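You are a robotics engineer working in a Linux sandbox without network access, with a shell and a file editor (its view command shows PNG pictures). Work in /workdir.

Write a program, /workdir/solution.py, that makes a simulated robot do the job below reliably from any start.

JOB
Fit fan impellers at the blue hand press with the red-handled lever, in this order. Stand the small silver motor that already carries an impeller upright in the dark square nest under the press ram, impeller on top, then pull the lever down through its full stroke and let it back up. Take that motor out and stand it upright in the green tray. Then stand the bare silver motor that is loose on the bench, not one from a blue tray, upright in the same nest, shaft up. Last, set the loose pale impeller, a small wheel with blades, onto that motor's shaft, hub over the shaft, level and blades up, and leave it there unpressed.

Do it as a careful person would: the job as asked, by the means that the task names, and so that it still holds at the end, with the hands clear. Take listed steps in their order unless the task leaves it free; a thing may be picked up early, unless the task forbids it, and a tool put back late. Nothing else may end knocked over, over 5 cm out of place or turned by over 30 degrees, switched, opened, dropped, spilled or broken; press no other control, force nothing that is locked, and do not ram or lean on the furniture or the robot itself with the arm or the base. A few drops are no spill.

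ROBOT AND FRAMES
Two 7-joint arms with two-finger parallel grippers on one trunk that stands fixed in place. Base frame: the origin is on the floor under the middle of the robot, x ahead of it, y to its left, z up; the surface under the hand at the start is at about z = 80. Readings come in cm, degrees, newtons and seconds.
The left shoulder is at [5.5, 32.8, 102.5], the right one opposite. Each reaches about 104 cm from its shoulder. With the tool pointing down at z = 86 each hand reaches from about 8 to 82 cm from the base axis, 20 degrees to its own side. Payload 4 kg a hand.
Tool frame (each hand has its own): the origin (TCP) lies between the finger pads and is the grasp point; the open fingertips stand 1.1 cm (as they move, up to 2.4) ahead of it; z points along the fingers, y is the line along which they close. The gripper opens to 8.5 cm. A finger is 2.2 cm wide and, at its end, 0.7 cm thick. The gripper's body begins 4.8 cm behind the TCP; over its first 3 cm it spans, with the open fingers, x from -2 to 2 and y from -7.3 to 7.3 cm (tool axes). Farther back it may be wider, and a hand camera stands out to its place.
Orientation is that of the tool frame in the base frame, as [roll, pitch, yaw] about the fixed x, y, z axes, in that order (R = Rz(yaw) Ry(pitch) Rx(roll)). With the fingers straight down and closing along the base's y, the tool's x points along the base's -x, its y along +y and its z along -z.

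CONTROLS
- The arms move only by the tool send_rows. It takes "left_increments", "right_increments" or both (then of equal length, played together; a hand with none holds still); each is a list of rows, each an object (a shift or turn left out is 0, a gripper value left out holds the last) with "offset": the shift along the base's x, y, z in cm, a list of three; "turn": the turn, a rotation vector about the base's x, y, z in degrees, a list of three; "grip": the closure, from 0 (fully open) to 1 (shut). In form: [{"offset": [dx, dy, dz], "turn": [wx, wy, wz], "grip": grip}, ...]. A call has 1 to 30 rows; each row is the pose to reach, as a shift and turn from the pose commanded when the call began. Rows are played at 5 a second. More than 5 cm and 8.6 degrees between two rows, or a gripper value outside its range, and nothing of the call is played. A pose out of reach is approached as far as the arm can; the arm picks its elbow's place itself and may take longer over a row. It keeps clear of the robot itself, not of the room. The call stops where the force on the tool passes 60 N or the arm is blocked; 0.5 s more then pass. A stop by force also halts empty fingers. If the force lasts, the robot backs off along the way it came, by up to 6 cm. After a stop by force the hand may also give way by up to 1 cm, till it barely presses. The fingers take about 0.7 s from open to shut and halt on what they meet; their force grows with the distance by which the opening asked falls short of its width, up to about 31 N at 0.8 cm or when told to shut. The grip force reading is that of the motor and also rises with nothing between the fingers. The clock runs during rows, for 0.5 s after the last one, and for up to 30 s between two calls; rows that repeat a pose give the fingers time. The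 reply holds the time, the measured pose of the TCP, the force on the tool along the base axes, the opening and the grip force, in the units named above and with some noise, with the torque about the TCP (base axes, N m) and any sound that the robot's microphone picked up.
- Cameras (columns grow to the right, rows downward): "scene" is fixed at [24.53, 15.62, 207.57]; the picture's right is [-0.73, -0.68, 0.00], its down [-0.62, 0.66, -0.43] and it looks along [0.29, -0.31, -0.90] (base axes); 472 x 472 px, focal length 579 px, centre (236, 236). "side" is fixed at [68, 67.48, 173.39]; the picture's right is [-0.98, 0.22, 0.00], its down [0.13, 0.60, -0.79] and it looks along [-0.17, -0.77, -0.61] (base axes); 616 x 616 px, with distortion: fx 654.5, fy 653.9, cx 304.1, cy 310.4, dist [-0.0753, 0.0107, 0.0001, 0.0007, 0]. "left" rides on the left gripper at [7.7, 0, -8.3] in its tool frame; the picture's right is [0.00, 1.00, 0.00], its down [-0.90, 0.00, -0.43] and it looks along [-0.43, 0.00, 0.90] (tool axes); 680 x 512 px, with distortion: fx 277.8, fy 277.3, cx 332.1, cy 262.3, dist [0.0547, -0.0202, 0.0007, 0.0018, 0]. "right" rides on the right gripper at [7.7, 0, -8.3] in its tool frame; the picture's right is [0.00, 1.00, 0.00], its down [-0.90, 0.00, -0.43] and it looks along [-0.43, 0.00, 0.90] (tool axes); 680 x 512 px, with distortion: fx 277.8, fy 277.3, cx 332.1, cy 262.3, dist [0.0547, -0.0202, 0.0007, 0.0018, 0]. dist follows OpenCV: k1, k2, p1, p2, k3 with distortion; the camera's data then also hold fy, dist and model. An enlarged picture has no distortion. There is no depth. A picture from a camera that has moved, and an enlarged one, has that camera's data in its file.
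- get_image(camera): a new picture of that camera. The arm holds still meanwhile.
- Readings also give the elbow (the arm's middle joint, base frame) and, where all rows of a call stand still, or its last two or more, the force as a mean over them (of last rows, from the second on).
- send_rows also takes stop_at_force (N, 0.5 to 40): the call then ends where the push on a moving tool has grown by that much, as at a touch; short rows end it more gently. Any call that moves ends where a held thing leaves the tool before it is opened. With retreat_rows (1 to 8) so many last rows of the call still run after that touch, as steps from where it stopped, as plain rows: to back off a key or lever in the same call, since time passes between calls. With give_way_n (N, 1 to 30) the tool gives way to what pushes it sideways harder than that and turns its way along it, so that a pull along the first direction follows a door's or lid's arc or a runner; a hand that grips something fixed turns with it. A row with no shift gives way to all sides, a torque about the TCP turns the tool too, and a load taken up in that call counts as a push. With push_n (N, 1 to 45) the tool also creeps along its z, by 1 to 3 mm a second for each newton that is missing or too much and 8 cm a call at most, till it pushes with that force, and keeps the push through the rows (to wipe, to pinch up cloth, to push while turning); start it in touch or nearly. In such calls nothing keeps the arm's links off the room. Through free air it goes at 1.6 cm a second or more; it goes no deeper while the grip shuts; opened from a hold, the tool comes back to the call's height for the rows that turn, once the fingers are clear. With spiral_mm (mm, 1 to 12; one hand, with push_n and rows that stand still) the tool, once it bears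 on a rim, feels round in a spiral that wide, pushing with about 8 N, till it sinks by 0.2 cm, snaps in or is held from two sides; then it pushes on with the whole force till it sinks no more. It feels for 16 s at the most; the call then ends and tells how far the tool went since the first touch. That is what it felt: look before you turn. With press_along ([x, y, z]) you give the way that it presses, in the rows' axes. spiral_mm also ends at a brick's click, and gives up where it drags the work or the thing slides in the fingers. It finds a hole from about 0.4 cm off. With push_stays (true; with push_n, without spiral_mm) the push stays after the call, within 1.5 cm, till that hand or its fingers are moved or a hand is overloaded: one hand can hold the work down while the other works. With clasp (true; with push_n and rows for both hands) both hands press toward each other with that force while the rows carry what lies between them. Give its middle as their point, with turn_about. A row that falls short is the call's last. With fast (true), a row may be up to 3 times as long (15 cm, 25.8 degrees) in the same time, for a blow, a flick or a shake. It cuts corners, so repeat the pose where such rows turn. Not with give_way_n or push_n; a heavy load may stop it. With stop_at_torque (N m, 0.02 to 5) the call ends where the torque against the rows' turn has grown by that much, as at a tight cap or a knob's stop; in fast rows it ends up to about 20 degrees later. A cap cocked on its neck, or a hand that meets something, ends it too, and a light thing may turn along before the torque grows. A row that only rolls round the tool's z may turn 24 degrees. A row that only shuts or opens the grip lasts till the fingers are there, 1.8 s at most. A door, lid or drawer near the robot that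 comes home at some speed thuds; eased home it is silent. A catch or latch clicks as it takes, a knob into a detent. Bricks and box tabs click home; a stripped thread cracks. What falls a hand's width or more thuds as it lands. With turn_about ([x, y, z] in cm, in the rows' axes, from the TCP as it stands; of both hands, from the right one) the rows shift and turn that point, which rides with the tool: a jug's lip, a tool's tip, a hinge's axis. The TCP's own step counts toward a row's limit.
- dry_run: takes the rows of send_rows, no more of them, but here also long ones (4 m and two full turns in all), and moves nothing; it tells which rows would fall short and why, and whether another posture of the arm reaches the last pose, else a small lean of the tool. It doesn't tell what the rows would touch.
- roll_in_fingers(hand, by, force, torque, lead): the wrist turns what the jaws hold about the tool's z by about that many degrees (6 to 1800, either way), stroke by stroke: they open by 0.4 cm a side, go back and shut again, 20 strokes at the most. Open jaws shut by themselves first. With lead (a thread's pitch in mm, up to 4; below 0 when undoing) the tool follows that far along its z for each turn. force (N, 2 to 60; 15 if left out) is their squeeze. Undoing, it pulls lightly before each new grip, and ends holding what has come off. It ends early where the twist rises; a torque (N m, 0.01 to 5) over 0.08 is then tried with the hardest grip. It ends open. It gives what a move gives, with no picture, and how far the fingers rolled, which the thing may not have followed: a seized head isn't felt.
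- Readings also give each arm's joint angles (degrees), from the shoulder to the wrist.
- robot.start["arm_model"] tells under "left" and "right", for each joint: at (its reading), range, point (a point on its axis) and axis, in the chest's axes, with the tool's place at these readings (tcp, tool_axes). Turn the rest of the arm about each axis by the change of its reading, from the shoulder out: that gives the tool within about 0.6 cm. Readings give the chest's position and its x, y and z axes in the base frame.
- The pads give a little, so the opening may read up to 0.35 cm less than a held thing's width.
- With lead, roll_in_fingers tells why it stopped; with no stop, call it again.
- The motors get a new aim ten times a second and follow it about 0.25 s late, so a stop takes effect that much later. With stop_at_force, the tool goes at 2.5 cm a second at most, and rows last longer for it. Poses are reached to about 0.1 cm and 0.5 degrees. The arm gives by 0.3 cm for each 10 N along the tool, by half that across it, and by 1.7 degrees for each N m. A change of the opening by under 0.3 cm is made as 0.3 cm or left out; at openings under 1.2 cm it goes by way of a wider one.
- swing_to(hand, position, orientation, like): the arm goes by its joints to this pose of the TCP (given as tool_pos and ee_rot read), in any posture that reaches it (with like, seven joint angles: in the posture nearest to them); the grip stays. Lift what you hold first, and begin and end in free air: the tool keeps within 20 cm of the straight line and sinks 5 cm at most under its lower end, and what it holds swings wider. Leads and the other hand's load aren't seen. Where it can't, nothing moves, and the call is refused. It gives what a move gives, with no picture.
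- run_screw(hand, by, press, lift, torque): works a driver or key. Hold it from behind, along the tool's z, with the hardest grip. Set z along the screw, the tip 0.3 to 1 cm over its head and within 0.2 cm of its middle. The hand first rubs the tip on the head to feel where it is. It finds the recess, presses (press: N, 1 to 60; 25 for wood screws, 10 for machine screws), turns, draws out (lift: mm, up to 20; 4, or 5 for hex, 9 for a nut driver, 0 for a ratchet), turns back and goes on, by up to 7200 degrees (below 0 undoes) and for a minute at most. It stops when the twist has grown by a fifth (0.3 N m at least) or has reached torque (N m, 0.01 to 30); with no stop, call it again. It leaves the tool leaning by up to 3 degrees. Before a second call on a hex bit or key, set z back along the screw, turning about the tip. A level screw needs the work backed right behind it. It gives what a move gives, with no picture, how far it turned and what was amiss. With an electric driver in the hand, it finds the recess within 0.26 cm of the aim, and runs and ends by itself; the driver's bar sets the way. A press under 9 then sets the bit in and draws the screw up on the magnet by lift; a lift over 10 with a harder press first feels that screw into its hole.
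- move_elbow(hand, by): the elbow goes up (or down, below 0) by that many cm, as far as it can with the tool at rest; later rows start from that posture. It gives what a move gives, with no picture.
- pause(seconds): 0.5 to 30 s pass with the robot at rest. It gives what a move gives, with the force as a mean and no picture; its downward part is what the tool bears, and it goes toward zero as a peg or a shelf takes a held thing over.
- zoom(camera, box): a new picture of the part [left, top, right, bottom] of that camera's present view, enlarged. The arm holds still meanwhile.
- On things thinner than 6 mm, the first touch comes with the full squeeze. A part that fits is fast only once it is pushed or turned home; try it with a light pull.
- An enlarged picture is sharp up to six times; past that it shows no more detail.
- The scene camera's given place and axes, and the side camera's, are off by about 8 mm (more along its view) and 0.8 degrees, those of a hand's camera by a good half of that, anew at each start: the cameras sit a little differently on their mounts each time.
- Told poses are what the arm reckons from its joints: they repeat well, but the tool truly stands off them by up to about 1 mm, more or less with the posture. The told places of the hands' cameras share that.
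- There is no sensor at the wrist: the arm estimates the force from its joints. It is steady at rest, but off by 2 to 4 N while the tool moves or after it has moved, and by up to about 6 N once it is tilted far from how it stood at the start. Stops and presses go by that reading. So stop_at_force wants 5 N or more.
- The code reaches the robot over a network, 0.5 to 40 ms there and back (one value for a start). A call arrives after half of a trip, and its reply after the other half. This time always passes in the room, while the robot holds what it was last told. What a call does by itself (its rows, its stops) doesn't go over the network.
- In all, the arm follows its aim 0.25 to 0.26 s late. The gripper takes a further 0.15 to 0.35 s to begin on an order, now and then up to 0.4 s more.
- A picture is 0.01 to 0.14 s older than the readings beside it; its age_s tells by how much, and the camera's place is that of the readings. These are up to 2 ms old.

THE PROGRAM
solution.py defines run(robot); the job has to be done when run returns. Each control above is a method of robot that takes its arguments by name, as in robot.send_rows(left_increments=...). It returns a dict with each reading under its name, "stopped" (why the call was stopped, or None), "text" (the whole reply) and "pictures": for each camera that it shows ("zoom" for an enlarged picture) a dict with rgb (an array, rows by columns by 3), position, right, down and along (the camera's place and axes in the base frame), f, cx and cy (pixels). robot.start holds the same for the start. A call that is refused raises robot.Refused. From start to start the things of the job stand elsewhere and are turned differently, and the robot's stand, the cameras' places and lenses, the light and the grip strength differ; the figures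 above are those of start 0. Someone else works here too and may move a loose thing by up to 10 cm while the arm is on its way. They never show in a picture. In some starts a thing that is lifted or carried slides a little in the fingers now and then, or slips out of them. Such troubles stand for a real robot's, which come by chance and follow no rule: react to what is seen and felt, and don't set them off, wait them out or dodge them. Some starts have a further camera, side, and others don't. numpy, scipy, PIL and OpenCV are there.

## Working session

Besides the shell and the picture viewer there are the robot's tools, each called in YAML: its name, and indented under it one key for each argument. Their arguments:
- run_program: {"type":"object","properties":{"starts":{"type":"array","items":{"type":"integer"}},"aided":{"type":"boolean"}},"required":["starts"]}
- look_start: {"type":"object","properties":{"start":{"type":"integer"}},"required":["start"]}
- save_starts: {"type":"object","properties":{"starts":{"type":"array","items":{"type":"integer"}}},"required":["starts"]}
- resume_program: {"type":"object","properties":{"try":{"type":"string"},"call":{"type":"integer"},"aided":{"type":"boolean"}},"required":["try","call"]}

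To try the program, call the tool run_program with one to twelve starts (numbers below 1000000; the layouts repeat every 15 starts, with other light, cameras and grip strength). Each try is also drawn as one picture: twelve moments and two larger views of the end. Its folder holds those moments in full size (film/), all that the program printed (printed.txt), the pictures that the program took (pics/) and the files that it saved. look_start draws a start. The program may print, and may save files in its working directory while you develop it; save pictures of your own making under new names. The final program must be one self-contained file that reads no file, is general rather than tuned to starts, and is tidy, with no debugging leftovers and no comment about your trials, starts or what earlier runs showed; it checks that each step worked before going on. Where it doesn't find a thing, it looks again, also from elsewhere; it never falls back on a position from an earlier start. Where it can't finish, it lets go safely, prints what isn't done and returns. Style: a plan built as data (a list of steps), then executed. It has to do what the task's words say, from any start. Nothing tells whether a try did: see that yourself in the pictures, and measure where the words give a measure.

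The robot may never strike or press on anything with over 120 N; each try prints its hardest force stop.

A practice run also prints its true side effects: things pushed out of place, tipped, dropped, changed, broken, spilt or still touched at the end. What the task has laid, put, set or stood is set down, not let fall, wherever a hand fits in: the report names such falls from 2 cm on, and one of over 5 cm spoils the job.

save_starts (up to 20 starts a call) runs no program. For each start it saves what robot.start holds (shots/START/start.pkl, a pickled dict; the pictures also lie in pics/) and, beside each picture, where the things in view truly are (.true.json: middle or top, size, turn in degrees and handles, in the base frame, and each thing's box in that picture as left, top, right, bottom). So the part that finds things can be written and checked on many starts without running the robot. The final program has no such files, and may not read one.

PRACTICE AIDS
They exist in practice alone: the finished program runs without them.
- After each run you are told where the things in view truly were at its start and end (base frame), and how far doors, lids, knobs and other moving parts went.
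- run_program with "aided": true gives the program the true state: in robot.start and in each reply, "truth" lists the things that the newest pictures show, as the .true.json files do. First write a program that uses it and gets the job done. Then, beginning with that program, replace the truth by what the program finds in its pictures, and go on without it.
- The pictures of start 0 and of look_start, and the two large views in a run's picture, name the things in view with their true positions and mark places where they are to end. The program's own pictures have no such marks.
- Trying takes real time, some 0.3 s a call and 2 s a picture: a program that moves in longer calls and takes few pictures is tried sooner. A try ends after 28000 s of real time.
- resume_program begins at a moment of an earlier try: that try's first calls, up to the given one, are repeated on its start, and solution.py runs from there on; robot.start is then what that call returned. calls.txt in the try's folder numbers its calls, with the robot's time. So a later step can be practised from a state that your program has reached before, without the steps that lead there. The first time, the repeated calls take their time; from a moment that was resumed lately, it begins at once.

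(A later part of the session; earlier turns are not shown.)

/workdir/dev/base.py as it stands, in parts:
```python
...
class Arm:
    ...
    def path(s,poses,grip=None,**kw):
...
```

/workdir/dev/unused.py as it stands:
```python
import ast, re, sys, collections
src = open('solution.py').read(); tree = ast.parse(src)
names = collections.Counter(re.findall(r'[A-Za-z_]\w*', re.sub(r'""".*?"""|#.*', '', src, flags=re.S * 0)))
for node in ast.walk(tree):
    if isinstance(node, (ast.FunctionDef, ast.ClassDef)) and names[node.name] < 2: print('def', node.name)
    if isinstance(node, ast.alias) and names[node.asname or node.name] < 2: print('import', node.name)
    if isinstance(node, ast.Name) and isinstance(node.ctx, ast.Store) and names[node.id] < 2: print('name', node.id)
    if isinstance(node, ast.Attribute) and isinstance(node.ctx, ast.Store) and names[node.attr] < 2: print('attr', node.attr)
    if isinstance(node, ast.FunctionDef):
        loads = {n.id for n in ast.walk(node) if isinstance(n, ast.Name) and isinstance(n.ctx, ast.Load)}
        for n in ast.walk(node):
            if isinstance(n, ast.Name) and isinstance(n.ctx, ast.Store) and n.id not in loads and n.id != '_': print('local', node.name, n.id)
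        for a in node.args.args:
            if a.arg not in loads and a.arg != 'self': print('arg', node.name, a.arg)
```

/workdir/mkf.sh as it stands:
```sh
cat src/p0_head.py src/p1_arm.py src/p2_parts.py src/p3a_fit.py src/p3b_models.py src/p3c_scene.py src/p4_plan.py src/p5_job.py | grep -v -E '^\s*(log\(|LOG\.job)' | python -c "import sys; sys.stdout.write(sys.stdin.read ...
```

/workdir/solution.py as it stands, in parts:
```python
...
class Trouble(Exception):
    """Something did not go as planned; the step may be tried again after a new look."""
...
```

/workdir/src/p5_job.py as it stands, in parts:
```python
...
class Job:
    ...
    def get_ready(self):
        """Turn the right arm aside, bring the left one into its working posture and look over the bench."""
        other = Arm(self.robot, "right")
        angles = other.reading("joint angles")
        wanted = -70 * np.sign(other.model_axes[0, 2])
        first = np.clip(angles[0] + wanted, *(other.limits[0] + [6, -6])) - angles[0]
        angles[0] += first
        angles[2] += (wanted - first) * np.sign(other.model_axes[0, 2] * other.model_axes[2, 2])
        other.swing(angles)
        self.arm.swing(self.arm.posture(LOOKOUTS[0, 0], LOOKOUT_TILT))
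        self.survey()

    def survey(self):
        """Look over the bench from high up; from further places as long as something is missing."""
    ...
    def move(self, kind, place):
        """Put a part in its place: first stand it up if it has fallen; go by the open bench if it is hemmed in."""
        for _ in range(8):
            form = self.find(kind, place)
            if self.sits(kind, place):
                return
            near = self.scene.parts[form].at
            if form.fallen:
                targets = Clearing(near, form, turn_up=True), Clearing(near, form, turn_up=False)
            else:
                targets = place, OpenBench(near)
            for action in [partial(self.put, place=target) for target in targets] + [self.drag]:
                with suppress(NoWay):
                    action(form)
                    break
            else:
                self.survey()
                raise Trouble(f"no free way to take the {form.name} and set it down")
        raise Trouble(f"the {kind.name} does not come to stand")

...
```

run_program:
  starts: [168,169,165,162]

```text
start 168: the program ran to its end; ended at 308 s after 199 calls; force stops 0; side effects: none; picture: runs/047_start168/film.png
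truly, at the start (base frame, cm): motor with loose impeller middle [51.6, 8.8, 82.6], turned -58.0 degrees; arbor press nest top [68.0, 8.0, 83.8], turned -90.0 degrees; arbor press lever middle [74.5, 2.0, 116.3], turned to -0.0 degrees (shut 0.0, open 100.0); passed tray top [39.9, -24.6, 80.4], turned -136.0 degrees; untested small motor middle [44.6, 20.5, 82.6], turned 142.0 degrees; unchecked impeller middle [45.3, -3.3, 80.8], turned 5.0 degrees; passed tray middle [39.9, -24.6, 81.5], turned -136.0 degrees; motor tester ram middle [70.0, -25.0, 103.9], slid to 0.0 (shut 0.0, open 8.5); motor reject tray middle [40.0, -51.1, 82.5], turned 0.0 degrees; impeller middle [51.6, 8.8, 85.5], slid to 0.0 (shut 0.0, open 0.5); arbor press ram middle [68.0, 8.0, 106.5], slid to -0.0 (shut 0.0, open 6.0); motor tester power switch middle [67.5, -37.7, 84.8], turned to 0.0 degrees (shut 0.0, open 70.0); motor tester start button middle [68.1, -43.0, 84.5], slid to -0.0 (shut 0.0, open 0.4)
truly, at the end (base frame, cm): motor with loose impeller middle [49.3, -22.5, 83.0], turned -59.0 degrees; arbor press nest top [68.0, 8.0, 83.8], turned -90.0 degrees; arbor press lever middle [74.5, 2.0, 116.3], turned to -0.0 degrees (shut 0.0, open 100.0); passed tray top [39.9, -24.6, 80.4], turned -136.0 degrees; untested small motor middle [67.9, 8.0, 86.4], turned 128.0 degrees; unchecked impeller middle [68.0, 8.0, 89.9], turned 72.0 degrees; arbor press ram middle [68.0, 8.0, 106.5], slid to 0.0 (shut 0.0, open 6.0); impeller middle [49.3, -22.5, 85.4], slid to 0.5 (shut 0.0, open 0.5); motor tester ram middle [70.0, -25.0, 103.9], slid to 0.0 (shut 0.0, open 8.5); motor bench tools drawer middle [42.0, -18.0, 69.0], slid to 0.0 (shut 0.0, open 35.2); passed tray middle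 [39.9, -24.6, 81.5], turned -136.0 degrees; motor reject tray middle [40.0, -51.1, 82.5], turned 0.0 degrees; to check tray middle [38.0, -76.1, 81.5], turned -90.0 degrees
truly, parts that move: arbor press lever turns from 0 (shut) to 100 (open) degrees: -0 at the start, -0 to 100 on the way, -0 at the end; motor tester ram slides from 0 (shut) to 85 (open) mm: 0 at the start, 0 to 0 on the way, 0 at the end; impeller slides from 0 (shut) to 5 (open) mm: 0 at the start, 0 to 5 on the way, 5 at the end; arbor press ram slides from 0 (shut) to 60 (open) mm: -0 at the start, -0 to 60 on the way, 0 at the end; motor tester power switch turns from 0 (shut) to 70 (open) degrees: 0 at the start, 0 to 0 on the way, 0 at the end; motor tester start button slides from 0 (shut) to 4 (open) mm: -0 at the start, -0 to -0 on the way, -0 at the end; impeller balancer power switch turns from 0 (shut) to 70 (open) degrees: 0 at the start, 0 to 0 on the way, 0 at the end; motor bench tools drawer slides from 0 (shut) to 352 (open) mm: 0 at the start, 0 to 0 on the way, 0 at the end
Trouble while trying to stand that motor in the green tray: practice mishap.
Trouble while trying to stand the bare motor in the nest: practice mishap.
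The job is done.

start 169: the program ran to its end; ended at 687 s after 414 calls; force stops 0; side effects: none; picture: runs/047_start169/film.png
truly, at the start (base frame, cm): motor with loose impeller middle [59.3, 27.4, 82.6], turned 174.0 degrees; arbor press nest top [68.0, 8.0, 83.8], turned -90.0 degrees; arbor press lever middle [74.5, 2.0, 116.3], turned to -0.0 degrees (shut 0.0, open 100.0); passed tray top [35.1, -25.1, 80.4], turned 153.0 degrees; untested small motor middle [43.4, -8.0, 82.6], turned -25.0 degrees; unchecked impeller middle [50.0, -0.7, 80.8], turned 171.0 degrees; passed tray middle [35.1, -25.1, 81.5], turned 153.0 degrees; motor reject tray middle [40.0, -47.8, 82.5], turned 0.0 degrees; motor tester ram middle [70.0, -25.0, 103.9], slid to 0.0 (shut 0.0, open 8.5); impeller middle [59.3, 27.4, 85.5], slid to 0.0 (shut 0.0, open 0.5); arbor press ram middle [68.0, 8.0, 106.5], slid to -0.0 (shut 0.0, open 6.0); motor tester power switch middle [67.5, -37.7, 84.8], turned to 0.0 degrees (shut 0.0, open 70.0); motor tester start button middle [68.1, -43.0, 84.5], slid to -0.0 (shut 0.0, open 0.4)
truly, at the end (base frame, cm): motor with loose impeller middle [37.2, -29.7, 83.0], turned -61.0 degrees; arbor press nest top [68.0, 8.0, 83.8], turned -90.0 degrees; arbor press lever middle [74.5, 2.0, 116.3], turned to -0.0 degrees (shut 0.0, open 100.0); passed tray top [35.1, -25.1, 80.4], turned 153.0 degrees; untested small motor middle [68.0, 8.0, 86.4], turned 7.0 degrees; unchecked impeller middle [68.0, 8.0, 89.9], turned 149.0 degrees; arbor press ram middle [68.0, 8.0, 106.5], slid to 0.0 (shut 0.0, open 6.0); motor tester ram middle [70.0, -25.0, 103.9], slid to 0.0 (shut 0.0, open 8.5); motor bench tools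 drawer middle [42.0, -18.0, 69.0], slid to 0.0 (shut 0.0, open 35.2); passed tray middle [35.1, -25.1, 81.5], turned 153.0 degrees; to check tray middle [38.0, -72.8, 81.5], turned -90.0 degrees; impeller middle [37.2, -29.7, 85.4], slid to 0.5 (shut 0.0, open 0.5); motor reject tray middle [40.0, -47.8, 82.5], turned 0.0 degrees
truly, parts that move: arbor press lever turns from 0 (shut) to 100 (open) degrees: -0 at the start, -0 to 100 on the way, -0 at the end; motor tester ram slides from 0 (shut) to 85 (open) mm: 0 at the start, 0 to 0 on the way, 0 at the end; impeller slides from 0 (shut) to 5 (open) mm: 0 at the start, 0 to 5 on the way, 5 at the end; arbor press ram slides from 0 (shut) to 60 (open) mm: -0 at the start, -0 to 60 on the way, 0 at the end; motor tester power switch turns from 0 (shut) to 70 (open) degrees: 0 at the start, 0 to 0 on the way, 0 at the end; motor tester start button slides from 0 (shut) to 4 (open) mm: -0 at the start, -0 to -0 on the way, -0 at the end; impeller balancer power switch turns from 0 (shut) to 70 (open) degrees: 0 at the start, 0 to 0 on the way, 0 at the end; motor bench tools drawer slides from 0 (shut) to 352 (open) mm: 0 at the start, 0 to 0 on the way, 0 at the end
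Trouble while trying to stand that motor in the green tray: practice mishap.
Trouble while trying to stand the bare motor in the nest: practice mishap.
The job is done.

start 165: the program ran to its end; ended at 409 s after 251 calls; force stops 0; side effects: none; picture: runs/047_start165/film.png
truly, at the start (base frame, cm): motor with loose impeller middle [56.9, 0.5, 82.6], turned 3.0 degrees; arbor press nest top [68.0, 3.0, 83.8], turned -90.0 degrees; arbor press lever middle [74.5, -3.0, 116.3], turned to -0.0 degrees (shut 0.0, open 100.0); passed tray top [49.2, -45.5, 80.4], turned -92.0 degrees; untested small motor middle [47.2, -18.0, 82.6], turned 145.0 degrees; unchecked impeller middle [40.6, -13.8, 80.8], turned 82.0 degrees; motor tester ram middle [70.0, -30.0, 103.9], slid to 0.0 (shut 0.0, open 8.5); passed tray middle [49.2, -45.5, 81.5], turned -92.0 degrees; motor tester power switch middle [67.5, -42.7, 84.8], turned to 0.0 degrees (shut 0.0, open 70.0); arbor press ram middle [68.0, 3.0, 106.5], slid to -0.0 (shut 0.0, open 6.0); motor tester start button middle [68.1, -48.0, 84.5], slid to -0.0 (shut 0.0, open 0.4)
truly, at the end (base frame, cm): motor with loose impeller middle [51.1, -51.4, 83.0], turned 70.0 degrees; arbor press nest top [68.0, 3.0, 83.8], turned -90.0 degrees; arbor press lever middle [74.5, -3.0, 116.3], turned to -0.0 degrees (shut 0.0, open 100.0); passed tray top [49.2, -45.5, 80.4], turned -92.0 degrees; untested small motor middle [68.1, 3.0, 86.4], turned -121.0 degrees; unchecked impeller middle [68.1, 2.9, 89.9], turned 144.0 degrees; arbor press ram middle [68.0, 3.0, 106.5], slid to 0.0 (shut 0.0, open 6.0); motor tester ram middle [70.0, -30.0, 103.9], slid to 0.0 (shut 0.0, open 8.5);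 motor bench tools drawer middle [42.0, -23.0, 69.0], slid to 0.0 (shut 0.0, open 35.2); motor reject tray middle [40.0, -68.3, 82.5], turned 0.0 degrees
truly, parts that move: arbor press lever turns from 0 (shut) to 100 (open) degrees: -0 at the start, -0 to 100 on the way, -0 at the end; motor tester ram slides from 0 (shut) to 85 (open) mm: 0 at the start, 0 to 0 on the way, 0 at the end; motor tester power switch turns from 0 (shut) to 70 (open) degrees: 0 at the start, 0 to 0 on the way, 0 at the end; arbor press ram slides from 0 (shut) to 60 (open) mm: -0 at the start, -0 to 60 on the way, 0 at the end; motor tester start button slides from 0 (shut) to 4 (open) mm: -0 at the start, -0 to -0 on the way, -0 at the end; impeller balancer power switch turns from 0 (shut) to 70 (open) degrees: 0 at the start, 0 to 0 on the way, 0 at the end; impeller slides from 0 (shut) to 5 (open) mm: 0 at the start, 0 to 5 on the way, 5 at the end; motor bench tools drawer slides from 0 (shut) to 352 (open) mm: 0 at the start, 0 to 0 on the way, 0 at the end
Trouble while trying to stand that motor in the green tray: practice mishap.
Trouble while trying to stand the bare motor in the nest: practice mishap.
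The job is done.

start 162: the program ran to its end; ended at 526 s after 309 calls; force stops 0; side effects: none; picture: runs/047_start162/film.png
truly, at the start (base frame, cm): motor with loose impeller middle [48.7, 25.9, 82.6], turned 24.0 degrees; arbor press nest top [68.0, 13.0, 83.8], turned -90.0 degrees; arbor press lever middle [74.5, 7.0, 116.3], turned to -0.0 degrees (shut 0.0, open 100.0); passed tray top [41.3, -24.1, 80.4], turned -95.0 degrees; untested small motor middle [51.1, 32.9, 82.6], turned -143.0 degrees; unchecked impeller middle [41.4, -5.9, 80.8], turned -26.0 degrees; impeller middle [48.7, 25.9, 85.5], slid to 0.0 (shut 0.0, open 0.5); passed tray middle [41.3, -24.1, 81.5], turned -95.0 degrees; motor reject tray middle [40.0, -46.2, 82.5], turned 0.0 degrees; motor tester ram middle [70.0, -20.0, 103.9], slid to 0.0 (shut 0.0, open 8.5); arbor press ram middle [68.0, 13.0, 106.5], slid to -0.0 (shut 0.0, open 6.0); motor tester power switch middle [67.5, -32.7, 84.8], turned to 0.0 degrees (shut 0.0, open 70.0); motor tester start button middle [68.1, -38.0, 84.5], slid to -0.0 (shut 0.0, open 0.4)
truly, at the end (base frame, cm): motor with loose impeller middle [44.4, -28.6, 83.0], turned -90.0 degrees; arbor press nest top [68.0, 13.0, 83.8], turned -90.0 degrees; arbor press lever middle [74.5, 7.0, 116.3], turned to -0.0 degrees (shut 0.0, open 100.0); passed tray top [41.3, -24.1, 80.4], turned -95.0 degrees; untested small motor middle [68.0, 13.0, 86.4], turned -104.0 degrees; unchecked impeller middle [67.9, 13.0, 89.9], turned 45.0 degrees; arbor press ram middle [68.0, 13.0, 106.5], slid to 0.0 (shut 0.0, open 6.0); motor tester ram middle [70.0, -20.0, 103.9], slid to 0.0 (shut 0.0, open 8.5); to check tray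 middle [38.0, -71.2, 81.5], turned -90.0 degrees; motor bench tools drawer middle [42.0, -13.0, 69.0], slid to 0.0 (shut 0.0, open 35.2); motor reject tray middle [40.0, -46.2, 82.5], turned 0.0 degrees; passed tray middle [41.3, -24.1, 81.5], turned -95.0 degrees
truly, parts that move: arbor press lever turns from 0 (shut) to 100 (open) degrees: -0 at the start, -0 to 100 on the way, -0 at the end; impeller slides from 0 (shut) to 5 (open) mm: 0 at the start, 0 to 5 on the way, 5 at the end; motor tester ram slides from 0 (shut) to 85 (open) mm: 0 at the start, 0 to 0 on the way, 0 at the end; arbor press ram slides from 0 (shut) to 60 (open) mm: -0 at the start, -0 to 60 on the way, 0 at the end; motor tester power switch turns from 0 (shut) to 70 (open) degrees: 0 at the start, 0 to 0 on the way, 0 at the end; motor tester start button slides from 0 (shut) to 4 (open) mm: -0 at the start, -0 to -0 on the way, -0 at the end; impeller balancer power switch turns from 0 (shut) to 70 (open) degrees: 0 at the start, 0 to 0 on the way, 0 at the end; motor bench tools drawer slides from 0 (shut) to 352 (open) mm: 0 at the start, 0 to 0 on the way, 0 at the end
Trouble while trying to stand that motor in the green tray: practice mishap.
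Trouble while trying to stand the bare motor in the nest: practice mishap.
The job is done.
```

```bash
cd /workdir; for s in 168 169 165 162; do echo == $s; grep "MISHAP\|TAKEN fallen\|STOP\|DRAG\|touched\|wiped\|>>" runs/047_start$s/log.txt | cut -c1-140; done; cp -r src src_v47
```

```text
== 168
104 >> heard: thud
143 MISHAP edge pressed motor [-0.26 -11.29 2.55]
200 MISHAP edge bare motor [-2.22 -10.32 2.75]
== 169
101 >> heard: thud
138 MISHAP edge pressed motor [-0.30 -11.15 2.55]
160 TAKEN fallen pressed motor 66 2.36 2.64
209 TAKEN fallen pressed motor -10 3.37 2.68
303 MISHAP edge bare motor [-0.74 -10.45 2.75]
328 DRAG 66 [69.14 -2.67 85.75 -9.22] [-4.94 0.80 0.00]
334 touched [69.22 -2.68 84.11 -9.33]
339 wiped [64.49 -1.84 83.93] [4.50 1.50 7.60]
429 DRAG 66 [63.88 -1.75 85.75 -10.35] [-4.92 0.90 0.00]
434 touched [63.96 -1.80 84.05 -10.13]
439 wiped [59.12 -0.90 83.77] [4.20 -0.50 7.50]
516 TAKEN fallen bare motor 66 2.27 2.68
569 TAKEN fallen bare motor -26 2.85 2.64
== 165
98 >> heard: thud
139 MISHAP edge pressed motor [-1.31 -11.08 2.55]
172 TAKEN fallen pressed motor 25 3.45 5.23
211 TAKEN fallen pressed motor -10 3.37 2.69
304 MISHAP edge bare motor [-1.10 -9.85 2.75]
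== 162
103 >> heard: thud
140 MISHAP edge pressed motor [-0.32 -11.40 2.55]
218 TAKEN fallen pressed motor 66 2.36 2.64
275 TAKEN fallen pressed motor -10 3.37 2.68
368 MISHAP edge bare motor [-2.41 -10.66 2.75]
417 TAKEN fallen bare motor -26 2.85 2.73
```

```bash
cd /workdir && grep -B8 -A4 "heard" runs/047_start168/log.txt | cut -c1-160; grep -c heard runs/04[0-7]*/log.txt | tail -30 | tr '\n' ' '; awk '$2>85 && $2<115' runs/047_start168/calls.txt
```

```text
73   touch [-0.05 -0.04 0.08] [-0.30 -0.80 -0.90]
73 LETGO
81 motor with the loose impeller 0.70 [67.95 7.93 83.88] 46.88 0.15
81    snapped motor with the loose impeller [67.98 7.95 83.78]
81 DONE stand the motor that carries an impeller in the nest
82 motor with the loose impeller 0.70 [67.95 7.93 83.88] 46.88 0.16
82 wheel height 0.10
100 lever 87 87.15 3.88
104 >> heard: thud
104 lever 99 98.16 10.79
105 lever 102 100.20 15.65
107 lever 105 100.94 30.28
125 motor with the loose impeller 0.69 [67.95 7.92 83.42] 46.92 0.22
runs/040_start136/log.txt:1 runs/040_start137/log.txt:1 runs/040_start140/log.txt:1 runs/042_start141/log.txt:1 runs/042_start153/log.txt:1 runs/042_start154/log.txt:1 runs/042_start155/log.txt:1 runs/044_start167/log.txt:1 runs/044_start168/log.txt:1 runs/044_start169/log.txt:1 runs/044_start170/log.txt:1 runs/044_start171/log.txt:1 runs/044_start172/log.txt:2 runs/045_start167/log.txt:1 runs/045_start169/log.txt:1 runs/045_start170/log.txt:1 runs/045_start171/log.txt:1 runs/046_start167/log.txt:1 runs/046_start169/log.txt:1 runs/046_start170/log.txt:1 runs/047_start162/log.txt:1 runs/047_start165/log.txt:1 runs/047_start168/log.txt:1 runs/047_start169/log.txt:1 56 87.5 s send_rows
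57 89.4 s send_rows
58 92.7 s send_rows
59 93.8 s send_rows
60 100.1 s send_rows
61 103.8 s send_rows
62 105.1 s send_rows
63 106.9 s send_rows
64 109.2 s send_rows
```

```bash
cd /workdir && sh mkf.sh && python -c "import solution" && awk 'length>120' solution.py; python dev/unused.py; python -m pyflakes solution.py 2>/dev/null; grep -n "log(\|LOG\|open(\|MISHAP" solution.py; wc -l solution.py; diff solution_v43.py solution.py
```

```text
arg missing scene
arg renew scene
arg viewpoint scene
arg viewpoint tool
arg viewpoint scene
506:        red, green, blue = np.moveaxis(np.log(self.rgb + 4), -1, 0)
1866 solution.py
13c13
< from functools import cache, cached_property
---
> from functools import cache, cached_property, partial
270a271,276
>     def wipe(self, offset, force):
>         """From a touch, go by a level offset while bearing down with that force; then lift off."""
>         rows = [(self.position + max(part, 0) * offset, self.axes) for part in spaced(-0.2, 1, 0.05)]
>         self.send(rows, push_n=force, press_along=(-UP).tolist())
>         self.send([(self.position + height * UP, self.axes) for height in spaced(0.4, 3.2, 0.4)])
> 
370c376
<         if skew > 54 and part is not FITTED:
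---
>         if skew > (85 if part is BARE else 54) and part is not FITTED:
382c388
<         for side, tilt, lift in product(spaced(-180, 165, 15), (66, 25, 0, 71, 75), spaced(0, 2, 0.5)):
---
>         for side, tilt, lift in product(spaced(-180, 165, 15), (66, 25, 0, 71, 75, 36), spaced(0, 2, 0.5)):
398a405,406
> HOOKS = (Grip(tilt=66, back=1.75, up=2.0, opening=5.0, width=1.2),  # from the lowest edge of the fingertips
>          Grip(tilt=36, back=0.5, up=2.6, opening=5.0, width=1.2))
996c1004
<         if abs(above) > (0.4 if kind.fallen else 0.8) or pose.lean > 5:
---
>         if not -0.8 < above < (0.4 if kind.fallen else 0.8) or pose.lean > 5:
1090c1098
<         self.grown = {}
---
>         self.parts, self.grown = {kind: pose for kind, pose in scene.parts.items() if kind != without}, {}
1098,1100c1106
<         for kind, pose in scene.parts.items():
<             if kind != without:
<                 solids += [pose.place(solid) for solid in kind.solids]
---
>         solids += [pose.place(solid) for kind, pose in self.parts.items() for solid in kind.solids]
1110,1111c1116,1118
<         """How far each place is from the bench's edge and from unknown things."""
<         return ndimage.distance_transform_edt(self.open_bench) * CELL
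---
>         """How far each place is from the bench's edge, unknown things and what hangs low; parts count less."""
>         from_parts = [np.linalg.norm((MAP_POINTS - pose.at)[..., :2], axis=-1) + 5 for pose in self.parts.values()]
>         return np.min([ndimage.distance_transform_edt(self.open_bench & np.isinf(self.ceiling)) * CELL, *from_parts], 0)
1311a1319
> DRAGGED_BY = 5.0
1323a1332
>         self.failed = []  # the grips that were tried in vain since a part was last moved
1387c1396
<                     self.cross(raised, 0 if bend > 0 else 70)
---
>                     self.glide(raised, 0 if bend > 0 else 70)
1452c1461
<         """The way for a held part; one that stands against something is first lifted and drawn back."""
---
>         """The way for a held part; it is first drawn back if it stands against something, or saves a high lift."""
1456c1465,1466
<         for back in (0, 3):
---
>         best, least = None, np.inf
>         for back in (0, 3.5):
1459,1461c1469,1471
<             if path is not None:
<                 return np.vstack([np.r_[start[:2], path[0, 2], start[3]], path])
<         return None
---
>             if path is not None and path[0, 2] + back / 3 < least:
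>                 best, least = np.vstack([np.r_[start[:2], path[0, 2], start[3]], path]), path[0, 2] + back / 3
>         return best
1478a1489,1493
>     def within_reach(self, pose, grip):
>         """Whether the empty hand has a way to hover over a pose."""
>         return any(self.gliding_way(start, pose + [0, 0, HOVER, 0], (grip.tilt, grip.tilt), grip.opening) is not None
>                    for start in (self.here, HOME))
> 
1487,1489c1502,1504
<             found = np.isfinite(costs).any() and self.pair(kind, grip, takes, costs, place)
<             if found and any(self.gliding_way(start, found[0] + [0, 0, HOVER, 0], (grip.tilt, grip.tilt), grip.opening)
<                              is not None for start in (self.here, HOME)):
---
>             hopeful = np.isfinite(costs).any() and self.failed.count(grip) < 2
>             found = hopeful and self.pair(kind, grip, takes, costs, place)
>             if found and self.within_reach(found[0], grip):
1522a1538
>         self.failed.append(grip)
1531a1548
>         self.failed.clear()
1534,1535c1551,1554
<         width = self.scene.load.grip.width if self.scene.load else np.nan
<         return max(width - 0.65, width / 2) < self.arm.opening < width + 0.35
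---
>         if self.scene.load is None:
>             return False
>         width, slant = self.scene.load.grip.width, 0.6 * self.scene.load.kind.fallen
>         return max(width - 0.65, width / 2) < self.arm.opening < width + 0.35 + slant
1636a1656,1690
>     def dragging_way(self, kind):
>         """The grip, and the hand's first and last pose, for drawing a fallen motor lengthwise toward the robot."""
>         part, room, (radius, bottom, top) = self.scene.parts[kind], Room(self.scene), kind.upright.bulk[-1]
>         sense = np.copysign(1, heading(part.yaw) @ (HOME[:3] - part.at))
>         shift = sense * DRAGGED_BY * heading(part.yaw)
>         if kind.fallen and kind.upright is not WHEEL and not np.ptp(self.scene.ground(kind, part.at + [0 * UP, shift])):
>             trailing = bottom if sense > 0 else MOTOR_BODY if kind.upright is BARE else top
>             edge = part.carry(kind.rest).place([-radius, 0, trailing])
>             track = edge + 0.9 * UP + np.outer([0, 0.5, 1], shift)
>             for beyond, skew, grip, end in product((1, -1), (0, 15, -15, 30, -30, 45, -45), HOOKS, (0, 180)):
>                 poses = grip.tool(with_headings(track - beyond * unit(shift), [grip.approach(part.yaw + skew + end)]))
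>                 costs = self.rate(room, replace(grip, opening=grip.width), poses, 1.0)
>                 if np.isfinite(costs).all() and self.within_reach(poses[-1], grip):
>                     return grip, poses[0], poses[-1]
>         raise NoWay(kind.name)
> 
>     def drag(self, kind):
>         """Draw out a fallen motor that the fingers cannot close round, with their tips over its far edge."""
>         grip, _, viewpoint = self.dragging_way(kind)
>         self.travel(viewpoint + [0, 0, HOVER, 0], grip.tilt, grip.opening)
>         self.scene.look(closely=kind)
>         if kind not in self.scene.parts:
>             return
>         grip, first, last = self.dragging_way(kind)
>         self.travel(last + [0, 0, HOVER, 0], grip.tilt, grip.width)
>         axes, shift = tool_axes(first[3], grip.tilt), (last - first)[:3]
>         self.arm.follow([(last[:3] + UP, axes), (first[:3] + UP, axes), (first[:3], axes)], 0.8)
>         if not self.arm.lower_to_touch(2.6):
>             raise Trouble(f"the fingers missed the {kind.name}")
>         self.arm.wipe(shift, 8)
>         self.failed.clear()
>         self.scene.parts[kind].at += shift
>         self.travel(last + [0, 0, HOVER, 0], grip.tilt, grip.opening)
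>         self.scene.look(closely=kind)
> 
1648c1702
<             for target in targets:
---
>             for action in [partial(self.put, place=target) for target in targets] + [self.drag]:
1650c1704
<                     self.put(form, target)
---
>                     action(form)
1787c1841
< ATTEMPTS = 8
---
> ATTEMPTS = 12
```

```bash
cd /workdir && cat > /tmp/ed.py <<'EOF'
import sys; sys.path.insert(0,'dev'); from sub import *
sub('p5_job.py',('''            else:
                self.survey()
                raise Trouble(f"no free way to take''','''            else:
                self.failed.clear()
                self.survey()
                raise Trouble(f"no free way to take'''),
('''        """Put a part in its place: first stand it up if it has fallen; go by the open bench if it is hemmed in."""
''','''        """Put a part in its place: first stand it up if it has fallen, and get it into the open if it is hemmed in."""
'''))
EOF
python /tmp/ed.py && sh mkf.sh && python -c "import solution" && awk 'length>120' solution.py; cp solution.py solution_v48.py; rm -rf src_v48; cp -r src src_v48
```

```text
(no output)
```

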